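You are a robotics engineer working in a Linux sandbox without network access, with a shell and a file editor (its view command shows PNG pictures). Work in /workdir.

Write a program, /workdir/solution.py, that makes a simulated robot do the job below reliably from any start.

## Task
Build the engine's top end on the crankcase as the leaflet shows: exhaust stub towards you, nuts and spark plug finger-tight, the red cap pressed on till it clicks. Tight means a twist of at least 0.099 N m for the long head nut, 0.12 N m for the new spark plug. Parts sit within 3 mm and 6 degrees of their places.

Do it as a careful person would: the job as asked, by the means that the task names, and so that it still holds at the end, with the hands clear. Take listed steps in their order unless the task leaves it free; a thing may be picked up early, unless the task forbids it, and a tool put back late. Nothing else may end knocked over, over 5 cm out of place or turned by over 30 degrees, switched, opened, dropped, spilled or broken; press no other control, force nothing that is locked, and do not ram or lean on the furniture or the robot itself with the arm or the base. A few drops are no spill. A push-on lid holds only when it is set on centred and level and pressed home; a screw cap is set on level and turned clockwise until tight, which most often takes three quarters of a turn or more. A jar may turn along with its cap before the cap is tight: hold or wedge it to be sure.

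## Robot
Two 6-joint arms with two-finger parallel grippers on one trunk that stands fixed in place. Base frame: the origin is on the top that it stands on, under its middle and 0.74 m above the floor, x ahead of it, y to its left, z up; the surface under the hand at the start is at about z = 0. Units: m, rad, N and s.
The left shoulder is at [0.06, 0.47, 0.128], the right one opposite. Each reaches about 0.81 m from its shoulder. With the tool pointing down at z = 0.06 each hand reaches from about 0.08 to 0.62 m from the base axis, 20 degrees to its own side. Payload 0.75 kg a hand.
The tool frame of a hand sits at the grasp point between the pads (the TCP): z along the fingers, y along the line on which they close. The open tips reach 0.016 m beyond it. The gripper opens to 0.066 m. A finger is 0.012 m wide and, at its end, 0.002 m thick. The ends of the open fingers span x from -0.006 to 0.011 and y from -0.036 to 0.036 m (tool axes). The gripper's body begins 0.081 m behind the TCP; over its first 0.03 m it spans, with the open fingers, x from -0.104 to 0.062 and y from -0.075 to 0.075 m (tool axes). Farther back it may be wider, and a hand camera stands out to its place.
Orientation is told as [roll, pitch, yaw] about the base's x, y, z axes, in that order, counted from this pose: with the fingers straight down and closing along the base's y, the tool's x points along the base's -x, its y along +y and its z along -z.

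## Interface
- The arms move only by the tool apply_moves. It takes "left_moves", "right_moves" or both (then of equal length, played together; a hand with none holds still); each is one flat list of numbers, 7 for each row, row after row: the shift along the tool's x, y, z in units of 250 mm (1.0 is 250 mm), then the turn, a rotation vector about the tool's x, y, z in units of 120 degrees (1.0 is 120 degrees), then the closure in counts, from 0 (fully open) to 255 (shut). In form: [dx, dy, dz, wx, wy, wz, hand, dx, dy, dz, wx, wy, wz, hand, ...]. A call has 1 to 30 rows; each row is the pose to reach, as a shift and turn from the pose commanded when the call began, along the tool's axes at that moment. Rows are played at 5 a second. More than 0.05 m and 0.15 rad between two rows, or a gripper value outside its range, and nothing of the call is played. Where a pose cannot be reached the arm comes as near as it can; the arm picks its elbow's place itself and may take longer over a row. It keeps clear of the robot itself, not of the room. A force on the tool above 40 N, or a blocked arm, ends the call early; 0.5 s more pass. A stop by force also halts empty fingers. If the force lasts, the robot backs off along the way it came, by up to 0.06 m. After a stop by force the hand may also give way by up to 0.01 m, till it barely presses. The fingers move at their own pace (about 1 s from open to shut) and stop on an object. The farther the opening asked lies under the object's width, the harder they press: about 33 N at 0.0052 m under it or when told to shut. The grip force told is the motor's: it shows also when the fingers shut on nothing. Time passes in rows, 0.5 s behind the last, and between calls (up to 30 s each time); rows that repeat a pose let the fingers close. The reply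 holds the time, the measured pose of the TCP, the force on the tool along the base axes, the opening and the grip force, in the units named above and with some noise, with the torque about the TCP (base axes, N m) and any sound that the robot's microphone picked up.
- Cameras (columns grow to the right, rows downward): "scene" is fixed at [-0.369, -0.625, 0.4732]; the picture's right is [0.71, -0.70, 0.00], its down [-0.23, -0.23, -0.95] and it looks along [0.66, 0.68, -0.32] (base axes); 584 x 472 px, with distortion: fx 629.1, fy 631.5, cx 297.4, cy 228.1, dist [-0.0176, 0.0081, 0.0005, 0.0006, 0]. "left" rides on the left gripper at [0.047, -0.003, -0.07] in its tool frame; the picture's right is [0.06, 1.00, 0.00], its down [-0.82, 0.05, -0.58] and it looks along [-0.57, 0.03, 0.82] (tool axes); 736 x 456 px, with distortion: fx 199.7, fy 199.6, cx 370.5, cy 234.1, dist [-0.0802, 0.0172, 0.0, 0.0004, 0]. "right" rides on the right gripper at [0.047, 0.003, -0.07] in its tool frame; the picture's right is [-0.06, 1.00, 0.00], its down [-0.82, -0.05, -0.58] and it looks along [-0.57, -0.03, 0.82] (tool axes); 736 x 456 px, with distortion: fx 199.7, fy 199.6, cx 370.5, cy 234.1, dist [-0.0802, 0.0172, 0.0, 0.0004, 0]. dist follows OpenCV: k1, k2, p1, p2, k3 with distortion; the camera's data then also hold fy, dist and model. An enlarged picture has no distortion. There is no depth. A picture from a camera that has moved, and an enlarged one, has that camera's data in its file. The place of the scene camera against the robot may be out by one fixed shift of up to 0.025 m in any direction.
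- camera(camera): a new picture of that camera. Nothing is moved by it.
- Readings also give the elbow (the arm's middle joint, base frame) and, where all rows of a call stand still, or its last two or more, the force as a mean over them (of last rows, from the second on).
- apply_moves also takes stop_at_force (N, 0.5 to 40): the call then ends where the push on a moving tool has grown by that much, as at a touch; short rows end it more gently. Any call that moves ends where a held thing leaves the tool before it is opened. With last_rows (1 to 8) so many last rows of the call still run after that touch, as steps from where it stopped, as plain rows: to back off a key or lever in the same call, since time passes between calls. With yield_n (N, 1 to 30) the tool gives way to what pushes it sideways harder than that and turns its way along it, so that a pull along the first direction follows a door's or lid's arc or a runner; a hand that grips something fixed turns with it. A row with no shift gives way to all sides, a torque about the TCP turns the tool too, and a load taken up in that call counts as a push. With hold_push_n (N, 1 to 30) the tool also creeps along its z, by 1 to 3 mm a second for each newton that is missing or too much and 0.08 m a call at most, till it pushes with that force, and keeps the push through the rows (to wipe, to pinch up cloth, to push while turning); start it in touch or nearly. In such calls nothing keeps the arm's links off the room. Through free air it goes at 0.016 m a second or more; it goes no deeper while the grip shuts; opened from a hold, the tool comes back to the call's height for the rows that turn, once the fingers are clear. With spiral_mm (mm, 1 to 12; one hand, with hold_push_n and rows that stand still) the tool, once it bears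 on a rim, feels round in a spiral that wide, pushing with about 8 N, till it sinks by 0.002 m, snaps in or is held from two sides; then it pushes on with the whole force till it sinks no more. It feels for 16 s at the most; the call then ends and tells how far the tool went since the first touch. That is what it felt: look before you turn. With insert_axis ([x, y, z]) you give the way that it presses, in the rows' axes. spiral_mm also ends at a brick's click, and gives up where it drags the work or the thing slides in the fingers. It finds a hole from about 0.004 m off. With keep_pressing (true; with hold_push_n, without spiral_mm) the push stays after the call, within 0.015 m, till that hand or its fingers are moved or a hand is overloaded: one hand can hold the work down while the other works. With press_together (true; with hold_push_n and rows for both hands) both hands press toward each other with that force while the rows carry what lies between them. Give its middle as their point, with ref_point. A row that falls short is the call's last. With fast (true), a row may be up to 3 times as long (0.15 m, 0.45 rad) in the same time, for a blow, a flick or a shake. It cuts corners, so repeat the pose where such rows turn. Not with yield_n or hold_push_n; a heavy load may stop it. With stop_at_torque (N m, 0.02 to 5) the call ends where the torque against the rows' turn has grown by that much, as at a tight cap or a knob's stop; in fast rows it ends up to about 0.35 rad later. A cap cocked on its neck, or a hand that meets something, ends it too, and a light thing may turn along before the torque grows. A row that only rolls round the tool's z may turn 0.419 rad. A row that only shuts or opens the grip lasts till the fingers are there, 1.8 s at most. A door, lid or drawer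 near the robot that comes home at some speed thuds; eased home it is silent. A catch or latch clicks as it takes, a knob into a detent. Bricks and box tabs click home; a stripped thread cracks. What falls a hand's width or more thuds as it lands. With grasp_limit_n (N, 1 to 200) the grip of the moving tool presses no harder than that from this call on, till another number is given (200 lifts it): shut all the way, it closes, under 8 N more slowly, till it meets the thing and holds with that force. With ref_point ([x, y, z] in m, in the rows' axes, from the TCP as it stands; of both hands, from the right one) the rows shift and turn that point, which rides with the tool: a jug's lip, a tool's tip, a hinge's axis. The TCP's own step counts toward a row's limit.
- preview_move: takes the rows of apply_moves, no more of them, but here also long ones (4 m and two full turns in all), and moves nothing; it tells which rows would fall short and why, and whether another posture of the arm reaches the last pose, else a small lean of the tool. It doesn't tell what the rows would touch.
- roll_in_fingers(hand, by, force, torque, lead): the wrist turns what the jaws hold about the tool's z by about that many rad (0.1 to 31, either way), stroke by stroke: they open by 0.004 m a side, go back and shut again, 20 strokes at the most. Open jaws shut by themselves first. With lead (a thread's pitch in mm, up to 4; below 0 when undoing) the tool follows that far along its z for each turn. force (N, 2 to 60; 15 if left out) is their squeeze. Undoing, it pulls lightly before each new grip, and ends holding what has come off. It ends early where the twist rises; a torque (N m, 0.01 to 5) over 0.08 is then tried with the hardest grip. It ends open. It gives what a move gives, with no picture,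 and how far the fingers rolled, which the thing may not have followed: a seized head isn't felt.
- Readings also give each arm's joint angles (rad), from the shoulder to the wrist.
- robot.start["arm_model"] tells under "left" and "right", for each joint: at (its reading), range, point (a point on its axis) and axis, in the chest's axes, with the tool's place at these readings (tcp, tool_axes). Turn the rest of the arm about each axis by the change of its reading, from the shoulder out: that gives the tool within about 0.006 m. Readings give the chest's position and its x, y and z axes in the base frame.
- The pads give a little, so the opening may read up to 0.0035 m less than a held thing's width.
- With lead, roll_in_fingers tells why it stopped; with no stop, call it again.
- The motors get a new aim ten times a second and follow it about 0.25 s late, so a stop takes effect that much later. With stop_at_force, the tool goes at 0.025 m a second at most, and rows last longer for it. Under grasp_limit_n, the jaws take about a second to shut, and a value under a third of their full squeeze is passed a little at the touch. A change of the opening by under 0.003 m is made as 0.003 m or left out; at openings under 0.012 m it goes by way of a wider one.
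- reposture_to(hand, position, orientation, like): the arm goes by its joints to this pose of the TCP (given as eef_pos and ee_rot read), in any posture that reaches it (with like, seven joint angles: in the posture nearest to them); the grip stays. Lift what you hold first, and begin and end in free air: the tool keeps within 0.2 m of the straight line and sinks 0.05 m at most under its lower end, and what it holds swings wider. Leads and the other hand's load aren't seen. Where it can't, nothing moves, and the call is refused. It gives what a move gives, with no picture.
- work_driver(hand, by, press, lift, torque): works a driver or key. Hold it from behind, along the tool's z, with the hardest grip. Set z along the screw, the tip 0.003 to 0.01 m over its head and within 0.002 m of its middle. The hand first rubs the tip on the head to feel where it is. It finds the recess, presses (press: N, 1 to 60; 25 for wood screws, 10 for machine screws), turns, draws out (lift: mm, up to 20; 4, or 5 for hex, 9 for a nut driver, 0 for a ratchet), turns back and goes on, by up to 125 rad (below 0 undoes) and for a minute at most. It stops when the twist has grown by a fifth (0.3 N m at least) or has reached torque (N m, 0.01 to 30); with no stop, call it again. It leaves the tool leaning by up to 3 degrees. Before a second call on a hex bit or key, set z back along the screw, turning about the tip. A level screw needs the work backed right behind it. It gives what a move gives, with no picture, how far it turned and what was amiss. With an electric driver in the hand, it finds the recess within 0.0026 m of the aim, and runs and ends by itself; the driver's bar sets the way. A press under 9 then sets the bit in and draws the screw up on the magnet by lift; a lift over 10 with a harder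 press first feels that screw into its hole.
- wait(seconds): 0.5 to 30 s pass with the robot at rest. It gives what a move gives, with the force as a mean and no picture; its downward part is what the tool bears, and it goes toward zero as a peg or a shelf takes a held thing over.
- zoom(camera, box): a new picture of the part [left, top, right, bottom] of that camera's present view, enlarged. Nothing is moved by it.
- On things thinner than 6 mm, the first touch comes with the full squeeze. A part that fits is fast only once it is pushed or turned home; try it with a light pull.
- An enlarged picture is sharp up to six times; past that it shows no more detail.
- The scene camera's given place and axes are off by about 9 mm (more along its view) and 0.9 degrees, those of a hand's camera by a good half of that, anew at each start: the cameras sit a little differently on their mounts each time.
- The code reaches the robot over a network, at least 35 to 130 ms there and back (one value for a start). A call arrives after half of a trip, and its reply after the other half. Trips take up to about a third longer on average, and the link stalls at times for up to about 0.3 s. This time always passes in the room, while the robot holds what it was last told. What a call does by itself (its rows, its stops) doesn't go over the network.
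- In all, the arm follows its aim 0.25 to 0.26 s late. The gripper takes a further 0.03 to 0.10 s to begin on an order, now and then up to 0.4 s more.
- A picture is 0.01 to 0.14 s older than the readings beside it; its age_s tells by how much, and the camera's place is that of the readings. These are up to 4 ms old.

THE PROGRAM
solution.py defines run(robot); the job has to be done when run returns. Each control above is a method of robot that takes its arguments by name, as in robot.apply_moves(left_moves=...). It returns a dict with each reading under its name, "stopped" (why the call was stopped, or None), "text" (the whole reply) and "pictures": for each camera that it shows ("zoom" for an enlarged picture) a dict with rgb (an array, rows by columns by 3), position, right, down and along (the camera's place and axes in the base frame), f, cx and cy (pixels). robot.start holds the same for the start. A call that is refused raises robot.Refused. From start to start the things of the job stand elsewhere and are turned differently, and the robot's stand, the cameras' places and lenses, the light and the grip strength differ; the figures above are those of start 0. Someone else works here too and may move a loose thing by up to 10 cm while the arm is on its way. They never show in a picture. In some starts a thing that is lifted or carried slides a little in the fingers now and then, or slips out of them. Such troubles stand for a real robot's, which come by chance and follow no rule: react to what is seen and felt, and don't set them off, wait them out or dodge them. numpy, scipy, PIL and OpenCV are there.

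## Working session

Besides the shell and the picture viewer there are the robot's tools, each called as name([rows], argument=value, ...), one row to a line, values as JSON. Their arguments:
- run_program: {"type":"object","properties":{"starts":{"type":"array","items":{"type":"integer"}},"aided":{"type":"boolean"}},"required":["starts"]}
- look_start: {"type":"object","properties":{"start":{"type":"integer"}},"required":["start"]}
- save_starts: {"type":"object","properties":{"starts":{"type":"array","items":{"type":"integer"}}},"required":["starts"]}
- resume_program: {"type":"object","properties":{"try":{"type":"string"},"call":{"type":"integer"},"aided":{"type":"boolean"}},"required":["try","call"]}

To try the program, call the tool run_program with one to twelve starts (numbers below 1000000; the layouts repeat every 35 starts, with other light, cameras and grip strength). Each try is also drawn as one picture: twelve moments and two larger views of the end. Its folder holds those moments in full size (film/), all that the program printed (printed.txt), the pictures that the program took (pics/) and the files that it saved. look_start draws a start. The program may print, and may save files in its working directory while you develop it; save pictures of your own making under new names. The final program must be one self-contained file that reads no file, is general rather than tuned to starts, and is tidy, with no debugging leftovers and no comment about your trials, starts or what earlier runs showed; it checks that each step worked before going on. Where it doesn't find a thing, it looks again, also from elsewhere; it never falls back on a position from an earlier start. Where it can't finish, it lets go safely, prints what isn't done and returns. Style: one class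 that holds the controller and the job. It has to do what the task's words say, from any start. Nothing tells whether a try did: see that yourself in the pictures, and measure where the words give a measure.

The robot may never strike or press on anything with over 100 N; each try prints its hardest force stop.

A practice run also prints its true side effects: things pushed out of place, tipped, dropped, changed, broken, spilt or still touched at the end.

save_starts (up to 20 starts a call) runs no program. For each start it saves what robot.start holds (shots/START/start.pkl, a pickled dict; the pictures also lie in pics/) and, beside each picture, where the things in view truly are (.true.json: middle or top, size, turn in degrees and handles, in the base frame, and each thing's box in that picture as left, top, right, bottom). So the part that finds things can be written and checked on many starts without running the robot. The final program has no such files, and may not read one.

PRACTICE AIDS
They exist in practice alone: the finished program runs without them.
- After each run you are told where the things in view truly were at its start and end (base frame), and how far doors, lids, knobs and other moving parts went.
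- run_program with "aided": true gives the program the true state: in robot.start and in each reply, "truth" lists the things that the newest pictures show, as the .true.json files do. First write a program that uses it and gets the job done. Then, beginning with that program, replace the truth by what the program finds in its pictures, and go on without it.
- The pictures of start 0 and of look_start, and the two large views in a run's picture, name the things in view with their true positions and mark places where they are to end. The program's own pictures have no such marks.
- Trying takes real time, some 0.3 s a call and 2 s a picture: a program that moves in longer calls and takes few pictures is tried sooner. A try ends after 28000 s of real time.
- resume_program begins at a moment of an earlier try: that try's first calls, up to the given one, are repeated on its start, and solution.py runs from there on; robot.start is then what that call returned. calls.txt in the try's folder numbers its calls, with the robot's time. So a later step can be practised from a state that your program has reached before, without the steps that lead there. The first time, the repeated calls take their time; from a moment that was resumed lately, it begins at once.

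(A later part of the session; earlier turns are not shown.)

```bash
cd /workdir && cat src/i_job.py
```

```text
    # ---- getting the parts onto the engine ----

    def lookout(self, hand, pose):
        """Joint readings in the free air near a pose from which the engine shows best past the hand and its load."""
        arm, top, options = self.arms[hand], self.top_end(), []
        for aside in [np.zeros(2), *circle(0.04)[::3], *circle(0.07)[::3]]:
            path = self.shaft(hand, shifted(pose, [*aside, 0]), self.opening(hand), arm.grip)
            if path:
                view = self.view(hand, path[-1])
                tool = self.true_tool(hand, path[-1])
                view.fingers = fingers_of(tool, arm.width)
                shown = len(self.visible_edges(top, view, [thing(arm.held.kind, tool @ arm.grip.pose)], 4 * MM)[0])
                options.append((min(shown / 200, 1) - 4 * np.linalg.norm(aside) + 2 * min(path[-1][2] - EASY_ELBOW, 0), path[-1]))
        if not options:
            raise RuntimeError(f"the {hand} arm does not get over the engine")
        return max(options, key=lambda option: option[0])[1]

    def line_up(self, hand, goal, entry):
        """Brings the held part just over where it meets the engine; tells the tool's pose for each height of the part."""
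        arm = self.arms[hand]

        def tool_for(height):
            pose = engine @ frame([*goal[:2, 3], height], goal[:3, :3]) @ inverse(arm.grip.pose)
            return self.within_reach(hand, pose, arm.grip.pose[:3, 3])

        engine = self.engine.pose
        self.attempt(hand, tool_for(entry))
        self.travel(hand, self.lookout(hand, tool_for(entry + 3 * MM)))
        self.look_in_hand(hand)
        engine = self.sight_engine(hand, engine)
        self.descend(hand, tool_for(entry + 5 * MM))
        self.settle(hand, tool_for(entry + 3.5 * MM), arm.grip.pose[:3, 3], sideways=1 * MM, upwards=1.5 * MM, tries=3)
        self.look_in_hand(hand)
        if arm.held.kind not in LARGE:
            engine = nudged(engine, step_between(engine, self.sight_engine(hand, engine)) / 2)
        return tool_for

    def lower(self, hand, pose):
        """Lowers the held part by a short way in one step of the joints; tells how far from the pose it stays."""
        foot = self.arms[hand].grip.pose[:3, 3]
        self.step_joints(hand, self.correction(hand, pose, foot, np.array([0.5, 0.5, 1, 12, 12, 12]) * MM)[1], False)
        self.check_hold(hand)
        miss = carry(self.tool(hand), foot) - carry(pose, foot)
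        self.note("lowered", (miss * 1e3).round(1), self.reading[hand + "_ft_force"])
        return miss

    def is_past(self, hand, pose):
        """Whether a small part truly is lower than the tool would have it at a pose, and has not just given way in the fingers."""
        arm = self.arms[hand]
        if arm.held.kind not in ("dowel", "washer", "nut"):
            return True
        height = carry(pose, arm.grip.pose[:3, 3])[2]
        self.look_in_hand(hand)
        return arm.held.support > 0.28 and arm.held.pose[2, 3] < height

    def thread_on(self, hand, tool_for, entry):
        """Gets the held part past the height at which it meets the engine, trying round about where it bears on something."""
        arm = self.arms[hand]
        enough = FITTINGS[arm.held.kind].enough
        for k in range(9):
            aside = np.array([np.cos(2.4 * k), np.sin(2.4 * k), 0]) * 0.9 * MM * np.sqrt(k)
            if k:
                self.glide(hand, shifted(tool_for(entry + 7 * MM), aside))
            if k in (1, 3, 6):
                self.look_in_hand(hand)
            if self.settle(hand, shifted(tool_for(entry + 2.7 * MM), aside), arm.grip.pose[:3, 3]) < 5:
                for depth in enough + np.array([3, 7]) * MM:
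                    miss = self.lower(hand, shifted(tool_for(entry - depth), aside))
                    if (miss[2] < min(depth - enough, 5.5 * MM) and np.linalg.norm(miss[:2]) < 5 * MM
                            and self.is_past(hand, tool_for(entry - 2 * MM))):
                        return
        raise RuntimeError(f"the {arm.held.kind} does not go on")

    def put_on(self, step):
        """Fetches a step's part and leaves it on the engine; tells the hand, which is still round it."""
        fitting, height = FITTINGS[step.kind], step.seat[2] + step.clear
        goals = turned_about(self.engine.pose @ frame([*step.seat[:2], height]), fitting.alike)
        hand, goal = self.fetch(step.kind, goals, fitting.tilts, fitting.entry + 3 * MM - height)
        arm = self.arms[hand]
        if step.kind == "plug":
            goal = goal @ frame(axes=about_z(self.joints_for(hand, goal @ inverse(arm.grip.pose))[5] + STROKE - 0.2))
        goal = inverse(self.engine.pose) @ goal
        tool_for = self.line_up(hand, goal, fitting.entry)
        self.thread_on(hand, tool_for, fitting.entry)
        self.heard = ""
        if step.kind == "plug":
            self.press(hand, tool_for(fitting.entry - 6 * MM), arm.grip.pose[:3, 3], 2)
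            self.twist(hand, self.tool(hand), STROKE)
        elif not step.clear:
            for force in (6, 14, 20, 26, 32) if step.kind == "cap" else (4,):
                if not self.has_clicked():
                    self.press(hand, tool_for(height), arm.grip.pose[:3, 3], force)
        elif self.in_hand(hand).pose[2, 3] > height + 3 * MM:
            self.follow(hand, self.line_to(hand, tool_for(height)))
        self.check_hold(hand)
        step.part = self.let_go(hand)
        step.part.fixed = True
        if step.kind in TORQUES:
            step.part.pose = levelled(step.part.pose)
        else:
            step.part.pose = self.engine.pose @ frame(step.seat, goal[:3, :3])
        return hand

    # ---- pressing parts home ----

    def has_clicked(self):
        return "snap" in self.heard or "click" in self.heard

    def rings_stud(self, washer, picture, engine):
        """Whether a washer's brass, or the glare on it, shows all round its stud."""
        ring = carry(washer.pose, COLOUR_RINGS["washer"] * MM)
        for blocker in [thing("studs", engine), *picture.fingers]:
            ring = ring[~hidden_by(blocker, picture.pose[:3, 3], ring, 1.5 * MM)]
        if len(ring) < 12:
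            return False
        colours = sample(picture.rgb, project(picture, ring)[None])[0]
        warmth = (self.tint(colours) - self.arms[picture.hand].bench_tint) @ [1, -1]
        self.note("brass", np.mean((warmth > 0.24) | (colours.min(1) > 170)).round(2), warmth.max().round(2))
        return np.mean((warmth > 0.24) | (colours.min(1) > 170)) > 0.8 and self.has_own_colour(washer, [picture])

    def camera_over(self, part):
        return self.hover_over(middle_of(part)[:2] - [0.05, 0])

    def height_over_seat(self, hand, part, engine):
        """How far an arm sees a part above its seat, or None where the part does not show there."""
        seat = engine @ inverse(self.engine.pose) @ part.pose
        seen = thing(part.kind, shifted(seat, 1 * MM * UP))
        self.forget(part)
        if part.kind == "washer":
            picture = self.look_at(hand, seen, freedom([0.7, 0.7, 3], [3, 3, 0]), 4 * MM, (0, -5, -10))
            found = seen.support > 0.4 and self.rings_stud(seen, picture, engine)
        else:
            self.look_at(hand, seen, freedom([0.7, 0.7, 3], [1, 1, 6 if part.kind in TORQUES else 0.3]), 4 * MM, (0, -5))
            found = seen.support > (0.35 if part.kind in RODS else 0.25)
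        self.things.append(part)
        height = (middle_of(seen) - carry(seat, seen.shape.middle))[2]
        self.note("over seat", part.kind, found, round(height * 1e3, 1))
        return height if found else None

    def check_seat(self, hand, step):
        """How far a step's part stands above its seat; the step is undone where two looks do not show it there."""
        for _ in range(2):
            hand = hand or self.camera_over(step.part)
            height = self.height_over_seat(hand, step.part, self.sight_engine(hand, self.engine.pose))
            if height is not None:
                return height
            hand = None
        self.forget(step.part)
        self.fallen, step.part = step.part, None
        raise RuntimeError(f"the {step.kind} is not in its place on the engine")

    def plan_touch(self, part, place, opening, bearings):
        """The arm and pose that best bring the fingertips to a place on a part, and their lowest point; or None."""
        options = []
        for tilt in (-38,) if part.fixed and place[2, 3] < PISTON_TOP * MM else (0, -15, 15, -28, -38, -50):
            tip = np.array([3.5 - 4 * np.sign(tilt), 0, 16]) * MM
            for azimuth in bearings:
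                pose = place @ frame(axes=about_z(azimuth) @ about_y(np.radians(tilt)) @ POINT_DOWN) @ frame(-tip)
                for hand in SIDE:
                    strain = self.strain(hand, shifted(pose, -MM * UP), opening + 5 * MM, [part], 0.012)
                    options.append((strain + abs(tilt) / 30, hand, pose, tip))
        for cost, hand, pose, tip in sorted(options, key=lambda option: option[0]):
            if cost < np.inf and self.squeeze(hand, shifted(pose, 10 * MM * UP), opening + 10 * MM, [part]) < np.inf:
                self.note("touch", part.kind, hand, round(cost, 1), round(pose[2, 2], 2))
                return hand, pose, tip
        return None

    def tips_over(self, part, place, opening, bearings):
        """Brings fingertips just over a place on a part; tells the hand, its pose there, its lowest point and the engine's pose."""
        touch = self.plan_touch(part, place, opening, bearings)
        if touch is None:
            raise RuntimeError(f"no arm gets its fingertips to the {part.kind}")
        hand, pose, tip = touch
        self.attempt(hand, pose)
        self.set_opening(hand, opening + 10 * MM)
        self.travel(hand, self.shaft(hand, shifted(pose, 10 * MM * UP), opening + 10 * MM)[-1])
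        engine = self.engine.pose
        if part.fixed:
            engine = self.sight_engine(hand, engine)
            pose = engine @ inverse(self.engine.pose) @ pose
        else:
            before = middle_of(part)
            self.look_at(hand, part, self.play_of(part, 3), 7 * MM)
            pose = shifted(pose, middle_of(part) - before)
        self.glide(hand, shifted(pose, 12 * MM * UP))
        return hand, pose, tip, engine

    def rake(self, item):
        """Drags a cornered small thing under the shut fingertips into the open or, on the head, to midway between two studs."""
        def room(way):
            track = middle + np.outer(np.linspace(0.2, 1, 5), way) + 3 * MM * UP
            gaps = np.min([distance_to(other, track) for other in self.things if other is not item], 0)
            strains = [self.strain(hand, shifted(pose, share * way + 4 * MM * UP), 0, [item]) for share in (0.3, 0.6, 1)]
            return np.minimum(gaps, 0.03).sum() + 10 * min(gaps.min(), 0) - MM * max(strains)

        middle = middle_of(item)
        hand, pose, tip, _ = self.tips_over(item, self.crown(item), 0, BEARINGS)
        if middle[2] > DECK * MM:
            side = np.sign(carry(inverse(self.engine.pose), middle)[1])
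            way = (carry(self.engine.pose, [0, side * 0.03, 0]) - middle) * [1, 1, 0]
        else:
            way = max((about_z(bearing) @ [0.05, 0, 0] for bearing in BEARINGS), key=room)
        self.note("rake", way.round(3), room(way))
        self.set_opening(hand, 0)
        self.settle(hand, shifted(pose, 7 * MM * UP), tip, sideways=1 * MM, upwards=2 * MM)
        self.press(hand, pose, tip, 3)
        self.follow(hand, self.line_to(hand, shifted(pose, way - 5 * MM * UP)), 0.1)
        self.relax(hand)
        item.pose = shifted(item.pose, way)
        self.rise(hand)

    def press_home(self, part):
        """Presses a part home with the fingertips, again and again, till it is felt and seen or heard to be there."""
        opening, forces = PRESSINGS[part.kind][0] * MM, PRESSINGS[part.kind][1]
        top = part.pose @ frame(part.shape.edges[:, 2].max() * UP)
        hand, pose, tip, engine = self.tips_over(part, top, opening, BEARINGS[::6 if part.kind == "barrel" else 1])
        for count, force in enumerate(forces, 1):
            self.settle(hand, shifted(pose, 10 * MM * UP), tip)
            self.set_opening(hand, opening)
            short = self.press(hand, pose, tip, force)
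            self.relax(hand)
            self.set_opening(hand, opening + 10 * MM)
            self.glide(hand, shifted(pose, 12 * MM * UP))
            height = self.height_over_seat(hand, part, engine)
            felt, seen = abs(short) < 2.2 * MM, height is not None and height < 1.8 * MM
            if self.has_clicked() if part.kind == "cap" else (felt and seen or count == len(forces) and (felt or seen)):
                return self.rise(hand)
        raise RuntimeError(f"the {part.kind} does not go home")

    def see_gasket(self, hand, gasket):
        """How well a close-up bears out that a gasket lies flat on its seat, and how well that it hangs on a dowel or on both."""
        hand = hand or self.camera_over(gasket)
        seat = self.sight_engine(hand, self.engine.pose) @ inverse(self.engine.pose) @ gasket.pose
        picture = self.close_up(hand, carry(seat, gasket.shape.points), 5 * MM)
        slant = self.engine.pose[:3, :3] @ [0.06, 0.06, 0]
        supports = []
        for rise, side, tilt in ((0, 0, 0.3), (7, 0, 0.3), (4, 1, 1.5), (4, -1, 1.5)):
            rival = thing(gasket.kind, nudged(seat, np.r_[rise * MM * UP, side * slant]))
            support = self.fit(rival, [picture], freedom([1, 1, 1], [tilt, tilt, 0.5]), 3 * MM, self.near(gasket, picture))
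            supports.append(support * self.has_own_colour(rival, [picture]))
        self.note("gasket", np.round(supports, 2))
        self.show(picture, [gasket])
        return supports[0], max(supports[1:])

    def nudge_corner(self, step, stud):
        """Pushes the corner at which a gasket hangs on a dowel to and fro between the open fingertips, so that it drops."""
        place = self.engine.pose @ frame(step.seat + np.array([*stud, 4.2]) * MM, about_z(np.arctan2(stud[1], stud[0])))
        hand, pose, tip, _ = self.tips_over(step.part, place, 28 * MM, BEARINGS[[0, 1, 11, 12, 13, 23]])
        self.glide(hand, pose)
        for aside in (7.5, -7.5):
            self.settle(hand, pose, tip, sideways=1.5 * MM, tries=3)
            self.follow(hand, self.line_to(hand, pose @ frame([0, aside * MM, 0])) + self.line_to(hand, pose)[-1:], 0.05)
        self.rise(hand)

    def ease_down(self, hand, step):
        """Nudges a gasket till it is seen to lie flat; where it hardly shows against the metal, the next part's height tells."""
        while step.nudges < 3:
            flat, hanging = self.see_gasket(hand, step.part)
            if flat > max(0.5, hanging - 0.03):
                return
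            hand, step.nudges = None, step.nudges + 1
            for stud in DOWEL_STUDS:
                self.nudge_corner(step, stud)

    # ---- screwing ----

    def twist(self, hand, pose, roll):
        """Turns the wrist to a roll while bearing down lightly at a pose; tells whether a rising torque stopped it."""
        aim = self.aim_for(hand, self.joints_for(hand, shifted(pose, -3.5 * MM * UP)), 0)
        aim[5] = roll
        stopped = self.play(hand, self.rows_along(hand, [aim]), stop_at_torque=0.1)
        self.note("twist", round(roll - self.told_joints(hand)[5], 2), round(self.opening(hand) * 1e3, 1),
                  (step_between(pose, self.tool(hand))[:3] * 1e3).round(1), self.reading[hand + "_wrist_torque"][2], self.told_joints(hand)[[2, 4]].round(2))
        resisting = bool(stopped) or abs(self.reading[hand + "_wrist_torque"][2]) > 0.15
        risen = (self.tool(hand) - pose)[2, 3]
        if risen > 1 * MM:
            self.press(hand, shifted(self.tool(hand), -risen * UP), [0, 0, 0], 3)
        return resisting

    def see_hexagon(self, hand, part):
        """Sees between the open fingers how high a nut or plug stands on its thread and how it is turned."""
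        picture = self.close_up(hand, carry(part.pose, part.shape.points), 6 * MM)
        rivals = [thing(part.kind, shifted(pose, rise * MM * UP)) for rise in (0, -2.5, 2.5)
                  for pose in turned_about(part.pose, 24)[:4]]
        others = self.near(part, picture)
        for k, rival in enumerate(rivals):
            rival.support = self.fit(rival, [picture], freedom([1, 1, 1.5], [0, 0, 6]), 3 * MM, others) - 0.02 * (k > 0)
        best = max(rivals, key=lambda rival: rival.support)
        self.note("hexagon", round(best.support, 2), rivals.index(best) if best is rivals[0] else "*", (carry(inverse(self.engine.pose), best.pose[:3, 3]) * 1e3).round(1),
                  round(step_between(part.pose, best.pose)[5], 2))
        self.show(picture, [best])
        if best.support > 0.3:
            part.pose = best.pose
        return best.support > 0.3

    def take_hold(self, hand, step, ahead, roll):
        """Closes the fingers on two flats of a part on its thread, with the wrist at a roll or just past it; tells the pose."""
        part = step.part
        station, depth, _ = HEXAGONS[part.kind]
        leeway = 2 * MM * (part.kind == "nut")
        height = max(part.pose[2, 3] - 1 * MM - leeway, self.engine.pose[2, 3] + step.seat[2] + leeway)
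        level = frame([*part.pose[:2, 3], height + (station + depth) * MM], part.pose[:3, :3])
        poses = [pose @ frame(axes=POINT_DOWN) @ frame([-ahead, 0, 0]) for pose in turned_about(level, 6)]
        pose = min(poses, key=lambda pose: (self.joints_for(hand, pose)[5] - roll) % (2 * np.pi))
        pose = self.within_reach(hand, pose, [0, 0, depth * MM])
        self.anchor(hand, self.aim_for(hand, self.joints_for(hand, pose), 0))
        self.settle(hand, pose, [0, 0, depth * MM], sideways=0.6 * MM, tries=5)
        self.set_opening(hand, 0)
        return pose

    def open_round(self, hand, part):
        self.relax(hand)
        self.set_opening(hand, (HEXAGONS[part.kind][2] + 10) * MM)

    def stroke(self, hand, step, way=1):
        """Turns a part on its thread as far as the wrist goes; tells whether it came up against something."""
        pose = self.take_hold(hand, step, 0.0, -STROKE - 0.1 if way > 0 else STROKE - 1)
        grip = inverse(self.tool(hand)) @ step.part.pose
        stopped = self.twist(hand, pose, way * STROKE)
        advance = 0.0 if stopped else way * 0.8 * MM
        step.part.pose = frame(step.part.pose[:3, 3] - advance * UP, levelled(self.tool(hand) @ grip)[:3, :3])
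        self.open_round(hand, step.part)
        return stopped

    def tighten(self, hand, step):
        """Turns a part on in small steps till the wrist feels its torque beyond the joint's own friction; tells whether it did."""
        middle = frame([3 * MM, 0, 0])
        pose = self.take_hold(hand, step, middle[0, 3], min(self.told_joints(hand)[5], 1.2) - 0.5)
        torques, tight = [], False
        for angle in np.arange(0.04, 0.8, 0.04):
            goal = pose @ middle @ frame(axes=about_z(angle)) @ inverse(middle)
            self.play(hand, [self.aim_for(hand, self.joints_for(hand, goal), 0)] * 3)
            torques.append(self.reading[hand + "_wrist_torque"][2])
            step.torque = np.mean(torques[-3:])
            tight = len(torques) > 2 and step.torque > TORQUES[step.kind] + WRIST_FRICTION + 0.04 - 0.08 * angle
            if tight:
                break
        self.note("tighten", tight, torques, round(self.opening(hand) * 1e3, 1), self.heard)
        self.open_round(hand, step.part)
        return tight

    def screw_down(self, hand, step):
        """Turns a nut or plug that sits on its thread down to its seat and tight."""
        part = step.part
        if hand is None:
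            option = self.plan(part, [part.pose], FITTINGS[part.kind].tilts)
            if option is None:
                raise RuntimeError(f"no arm gets at the {part.kind} to turn it")
            hand = option.hand
            self.set_opening(hand, option.grasp.opening)
            self.descend(hand, shifted(part.pose @ option.grasp.pose, 2 * MM * UP))
        resisting, unseen = False, 0
        for count in range(18):
            unseen = 0 if self.see_hexagon(hand, part) else unseen + 1
            if unseen == 2:
                self.rise(hand)
                self.check_seat(hand, step)
                raise RuntimeError(f"the {part.kind} does not show between the fingers")
            if resisting or count > 10:
                if self.tighten(hand, step):
                    self.see_hexagon(hand, part)
                    if part.pose[2, 3] - self.engine.pose[2, 3] - step.seat[2] < 3.2 * MM:
                        return self.rise(hand)
                    self.stroke(hand, step, -1)
                self.see_hexagon(hand, part)
            resisting = self.stroke(hand, step)
        raise RuntimeError(f"the {part.kind} does not get tight")

    # ---- the job ----

    def make_fast(self, hand, step):
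        """Sees to it that a part on the engine is home; the hand is the one still round it, or None."""
        if step.kind in TORQUES:
            return self.screw_down(hand, step)
        if hand is not None:
            self.rise(hand)
        if step.kind == "dowel" and hand is not None:
            return self.press_home(step.part)
        if step.kind in GASKETS:
            return self.ease_down(hand, step)
        height = self.check_seat(hand, step)
        if not self.has_clicked() if step.kind == "cap" else height > 1.8 * MM:
            self.press_home(step.part)

    def follow_up_slip(self, step):
        """Sees whether a part that slipped has come to lie in its place; otherwise everything is looked over anew."""
        part, self.slipped = self.slipped, None
        seats = turned_about(self.engine.pose @ frame(step.seat), FITTINGS[step.kind].alike)
        seat = min(seats, key=lambda seat: np.linalg.norm(step_between(seat, part.pose)[3:]))
        placed = thing(step.kind, shifted(seat, 5 * MM * UP * (step.kind in TORQUES)), fixed=True)
        if (part.kind == step.kind and np.linalg.norm((part.pose - seat)[:2, 3]) < 0.012
                and (step.kind not in GASKETS or max(self.see_gasket(None, placed)) > 0.4)):
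            step.part = placed
            self.things.append(placed)
        else:
            self.fallen = part
            self.take_stock()

    def recover(self):
        """Gets both hands empty and into free air."""
        for hand, arm in self.arms.items():
            self.relax(hand)
            if not self.holds(hand):
                if arm.held is not None:
                    self.slipped = self.in_hand(hand)
                arm.held = arm.grip = None
                if arm.closure == 255:
                    self.set_opening(hand, self.opening(hand) + 10 * MM)
            self.rise(hand)
        for hand, arm in self.arms.items():
            if arm.held is not None:
                self.put_back(hand)

    def persist(self, action, *arguments):
        """Tries an action up to eight times, clearing the hands between tries."""
        self.failed = []
        for attempt in range(8):
            try:
                self.trying = []
                if attempt:
                    self.recover()
                return action(*arguments)
            except self.troubles as trouble:
                self.note("TROUBLE", trouble, "" if type(trouble) is RuntimeError else __import__("traceback").format_exc())
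                self.failed += self.trying
                if attempt == 7:
                    raise
                print(f"Trying again: {trouble}.")

    def get_ready(self):
        """Calibrates the arms and finds everything."""
        survey = self.survey()
        self.calibrate(survey)
        self.find_fixtures(survey)
        for hand in SIDE:
            self.relax(hand)
        close = self.inspect_bench()
        self.adjust_errors(survey + close, *self.match_patches(survey + close, 5), 0.0016)
        self.find_fixtures(survey + close)
        self.take_stock(close)

    def do_step(self, step):
        if self.slipped is not None:
            self.follow_up_slip(step)
        elif self.fallen is not None and self.fallen.kind in LARGE:
            self.take_stock()
        if step.kind == "barrel" and step.part is None and self.fallen is None:
            self.clear_corners()
        self.make_fast(self.put_on(step) if step.part is None else None, step)

    def withdraw(self):
        self.recover()
        for hand in SIDE:
            self.park(hand)

    def build(self):
        """Does the leaflet's steps in their order, and ends with the hands clear."""
        steps = [Record(kind=kind, seat=np.array(seat) * MM, clear=clear * MM, part=None, nudges=0, torque=0.0, done=False)
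                 for kind, seat, clear in STEPS]
        try:
            self.persist(self.get_ready)
            for step in steps:
                self.note("==== STEP", sum(other.done for other in steps), step.kind)
                self.persist(self.do_step, step)
                step.done = True
            twists = ", ".join(f"{step.kind} {step.torque:.2f}" for step in steps if step.kind in TORQUES)
            print(f"The top end is built. Twists at the wrist in N m: {twists}.")
        except self.troubles as trouble:
            print(f"Stopped: {trouble}. Not done: {', '.join(step.kind for step in steps if not step.done)}.")
        try:
            self.persist(self.withdraw)
        except self.troubles as trouble:
            print(f"The hands could not be drawn back: {trouble}.")


def run(robot):
    EngineBuilder(robot).build()
```

```bash
cd /workdir && ls runs/048_start509 | head; cat runs/048_start509/printed.txt | head -30; cat rep.py; cat rg.sh; cat judge.py
```

```text
calls.txt
film
film.png
pics
printed.txt
solution.py
Trying again: the dowel is no longer where it was.
Trying again: the dowel could not be brought within reach.
Trying again: the dowel could not be brought within reach.
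The top end is built. Twists at the wrist in N m: nut 0.20, nut 0.25, nut 0.23, nut 0.23, plug 0.28.
"""offline state from the pictures of a try of the final program (no logs there)"""
from dev import *
import json
class Rep(EngineBuilder):
    def __init__(s,run):
        s.run=run;d=f'/workdir/runs/{run}/pics/'
        s.files=sorted([f for f in glob.glob(d+'*.png') if '/000_' not in f and 'scene' not in f],key=lambda f:int(f.split('/')[-1].split('_')[0]))
        st=pickle.load(open('/workdir/runs/036_start214/state_ready.pkl','rb'));mounts={h:a.mount for h,a in st['arms'].items()}
        s.__dict__.update(st);s.things=s.things[:3];s.spares=[];s.doubts=[];s.verbose=False
        for h,a in s.arms.items():
            a.errors=a.errors*0;a.held=a.grip=None;a.lens=s.lens_of(s.shot(d+f'000_{h}.png'))
        f=f'/workdir/v/rep_{run}.pkl'
        if os.path.exists(f): s.__dict__.update(pickle.load(open(f,'rb')))
        else:
            S=[s.pic(k,'left' if k<15 else 'right') for k in range(30)];s.calibrate(S);s.find_fixtures(S)
            C=[s.pic(k,'left' if k<39 else 'right') for k in range(30,48)]
            s.adjust_errors(S+C,*s.match_patches(S+C,5),.0016);s.find_fixtures(S+C);s.take_stock(C)
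            pickle.dump({k:s.__dict__[k] for k in('arms','things','engine','wall','spares')},open(f,'wb'))
        for t in s.things:
            if t.kind in SHAPES: t.shape=SHAPES[t.kind]
    def note(s,*a):
        if s.verbose: print(*a)
    def shot(s,f):
        j=json.load(open(f[:-3]+'json'));j['rgb']=cv2.imread(f)[...,::-1].copy();return j
    def joints(s,k,hand):
        return joints_at(hand,s.told_camera(json.load(open(s.files[k][:-3]+'json')))@inverse(s.arms[hand].mount))
    def pic(s,k,hand,opening=.066):
        sh=s.shot(s.files[k]);q=s.joints(k,hand)
        return Record(rgb=sh['rgb'],hand=hand,joints=q,pose=s.true_camera(hand,q),fingers=fingers_of(s.true_tool(hand,q),opening),id=k,**s.lens_of(sh))
rg () 
{ 
    awk -F'[][ ]' -v a=$2 -v b=$3 '$2>=a && $2<=b' runs/$1/log.txt | grep -v "colour\|CHECKP\|plan .* None" | sed -E 's/ +/ /g; s/\[ /[/g' | cut -c1-${W:-170}
}
"""judge.py NNN : end state of aided runs from the logged truth, plus troubles"""
import pickle,glob,sys,re,numpy as np
S=[(-28,28),(28,-28),(28,28),(-28,-28)]
SEATS=[('dowel',*a,68) for a in S[:2]]+[('base gasket',0,0,69),('barrel',-15,0,104.5)]+[('dowel',*a,139.5) for a in S[:2]]+[('head gasket',0,0,140),('cylinder head',0,0,156)]+[('washer',*a,160.5) for a in S]+[('nut',*a,174) for a in S]+[('spark plug',0,0,193),('plug cap',0,0,223)]
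for d in sorted(glob.glob(f'/workdir/runs/{sys.argv[1]}_start*')):
    try: C=pickle.load(open(d+'/calls.pkl','rb'))
    except Exception: print(d,'no calls');continue
    last={};eng=None
    for c in C:
        for t in c['reply'].get('truth',[]):
            if 'cylinder head' in t['name'] and abs(t['centre'][2]-.156)<.003: eng=np.round((np.array(t['centre'][:2])-[.045,.02])/.05)*.05+[.045,.02]
    bad=[]
    if eng is not None:
        for k,(w,*p) in enumerate(SEATS):
            p=np.array(p)+[*eng*1e3,0];o=None
            for c in C:
                for t in c['reply'].get('truth',[]):
                    e=np.array(t['centre'])*1e3-p
                    if w in t['name'] and np.linalg.norm(e[:2])<12 and abs(e[2])<25: o=(e,t.get('tilt',0))
            if o is None: bad.append((k,w,'none'))
            elif np.linalg.norm(o[0])>2.3 or min(o[1],180-o[1])>4: bad.append((k,w,o[0].round(0).tolist(),o[1]))
    L=open(d+'/log.txt').read();k=-1;T=[]
    for l in L.split('\n'):
        m=re.search(r'==== STEP (\d+)',l)
        if m: k=int(m.group(1))
        m=re.search(r'\[(\d+) p(\d+)\] TROUBLE (.*)',l)
        if m: T.append(f'{k}@{m.group(1)}/p{m.group(2)} '+m.group(3).replace('the ','')[:42])
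    tq=[round(float(np.mean(eval(m)[-3:])),2) for m in re.findall(r'tighten True (\[[^\]]*\])',L)]
    print(d.split('start')[1],'L%d'%(int(d.split('start')[1])%35),'OK' if eng is not None and not bad else ('BAD',bad[:5]),tq,re.findall(r'END (.*)',L),'CRASH' if 'Traceback' in L else '')
    if T: print('     ',' | '.join(T[:8]),'...%d'%len(T) if len(T)>8 else '')
```

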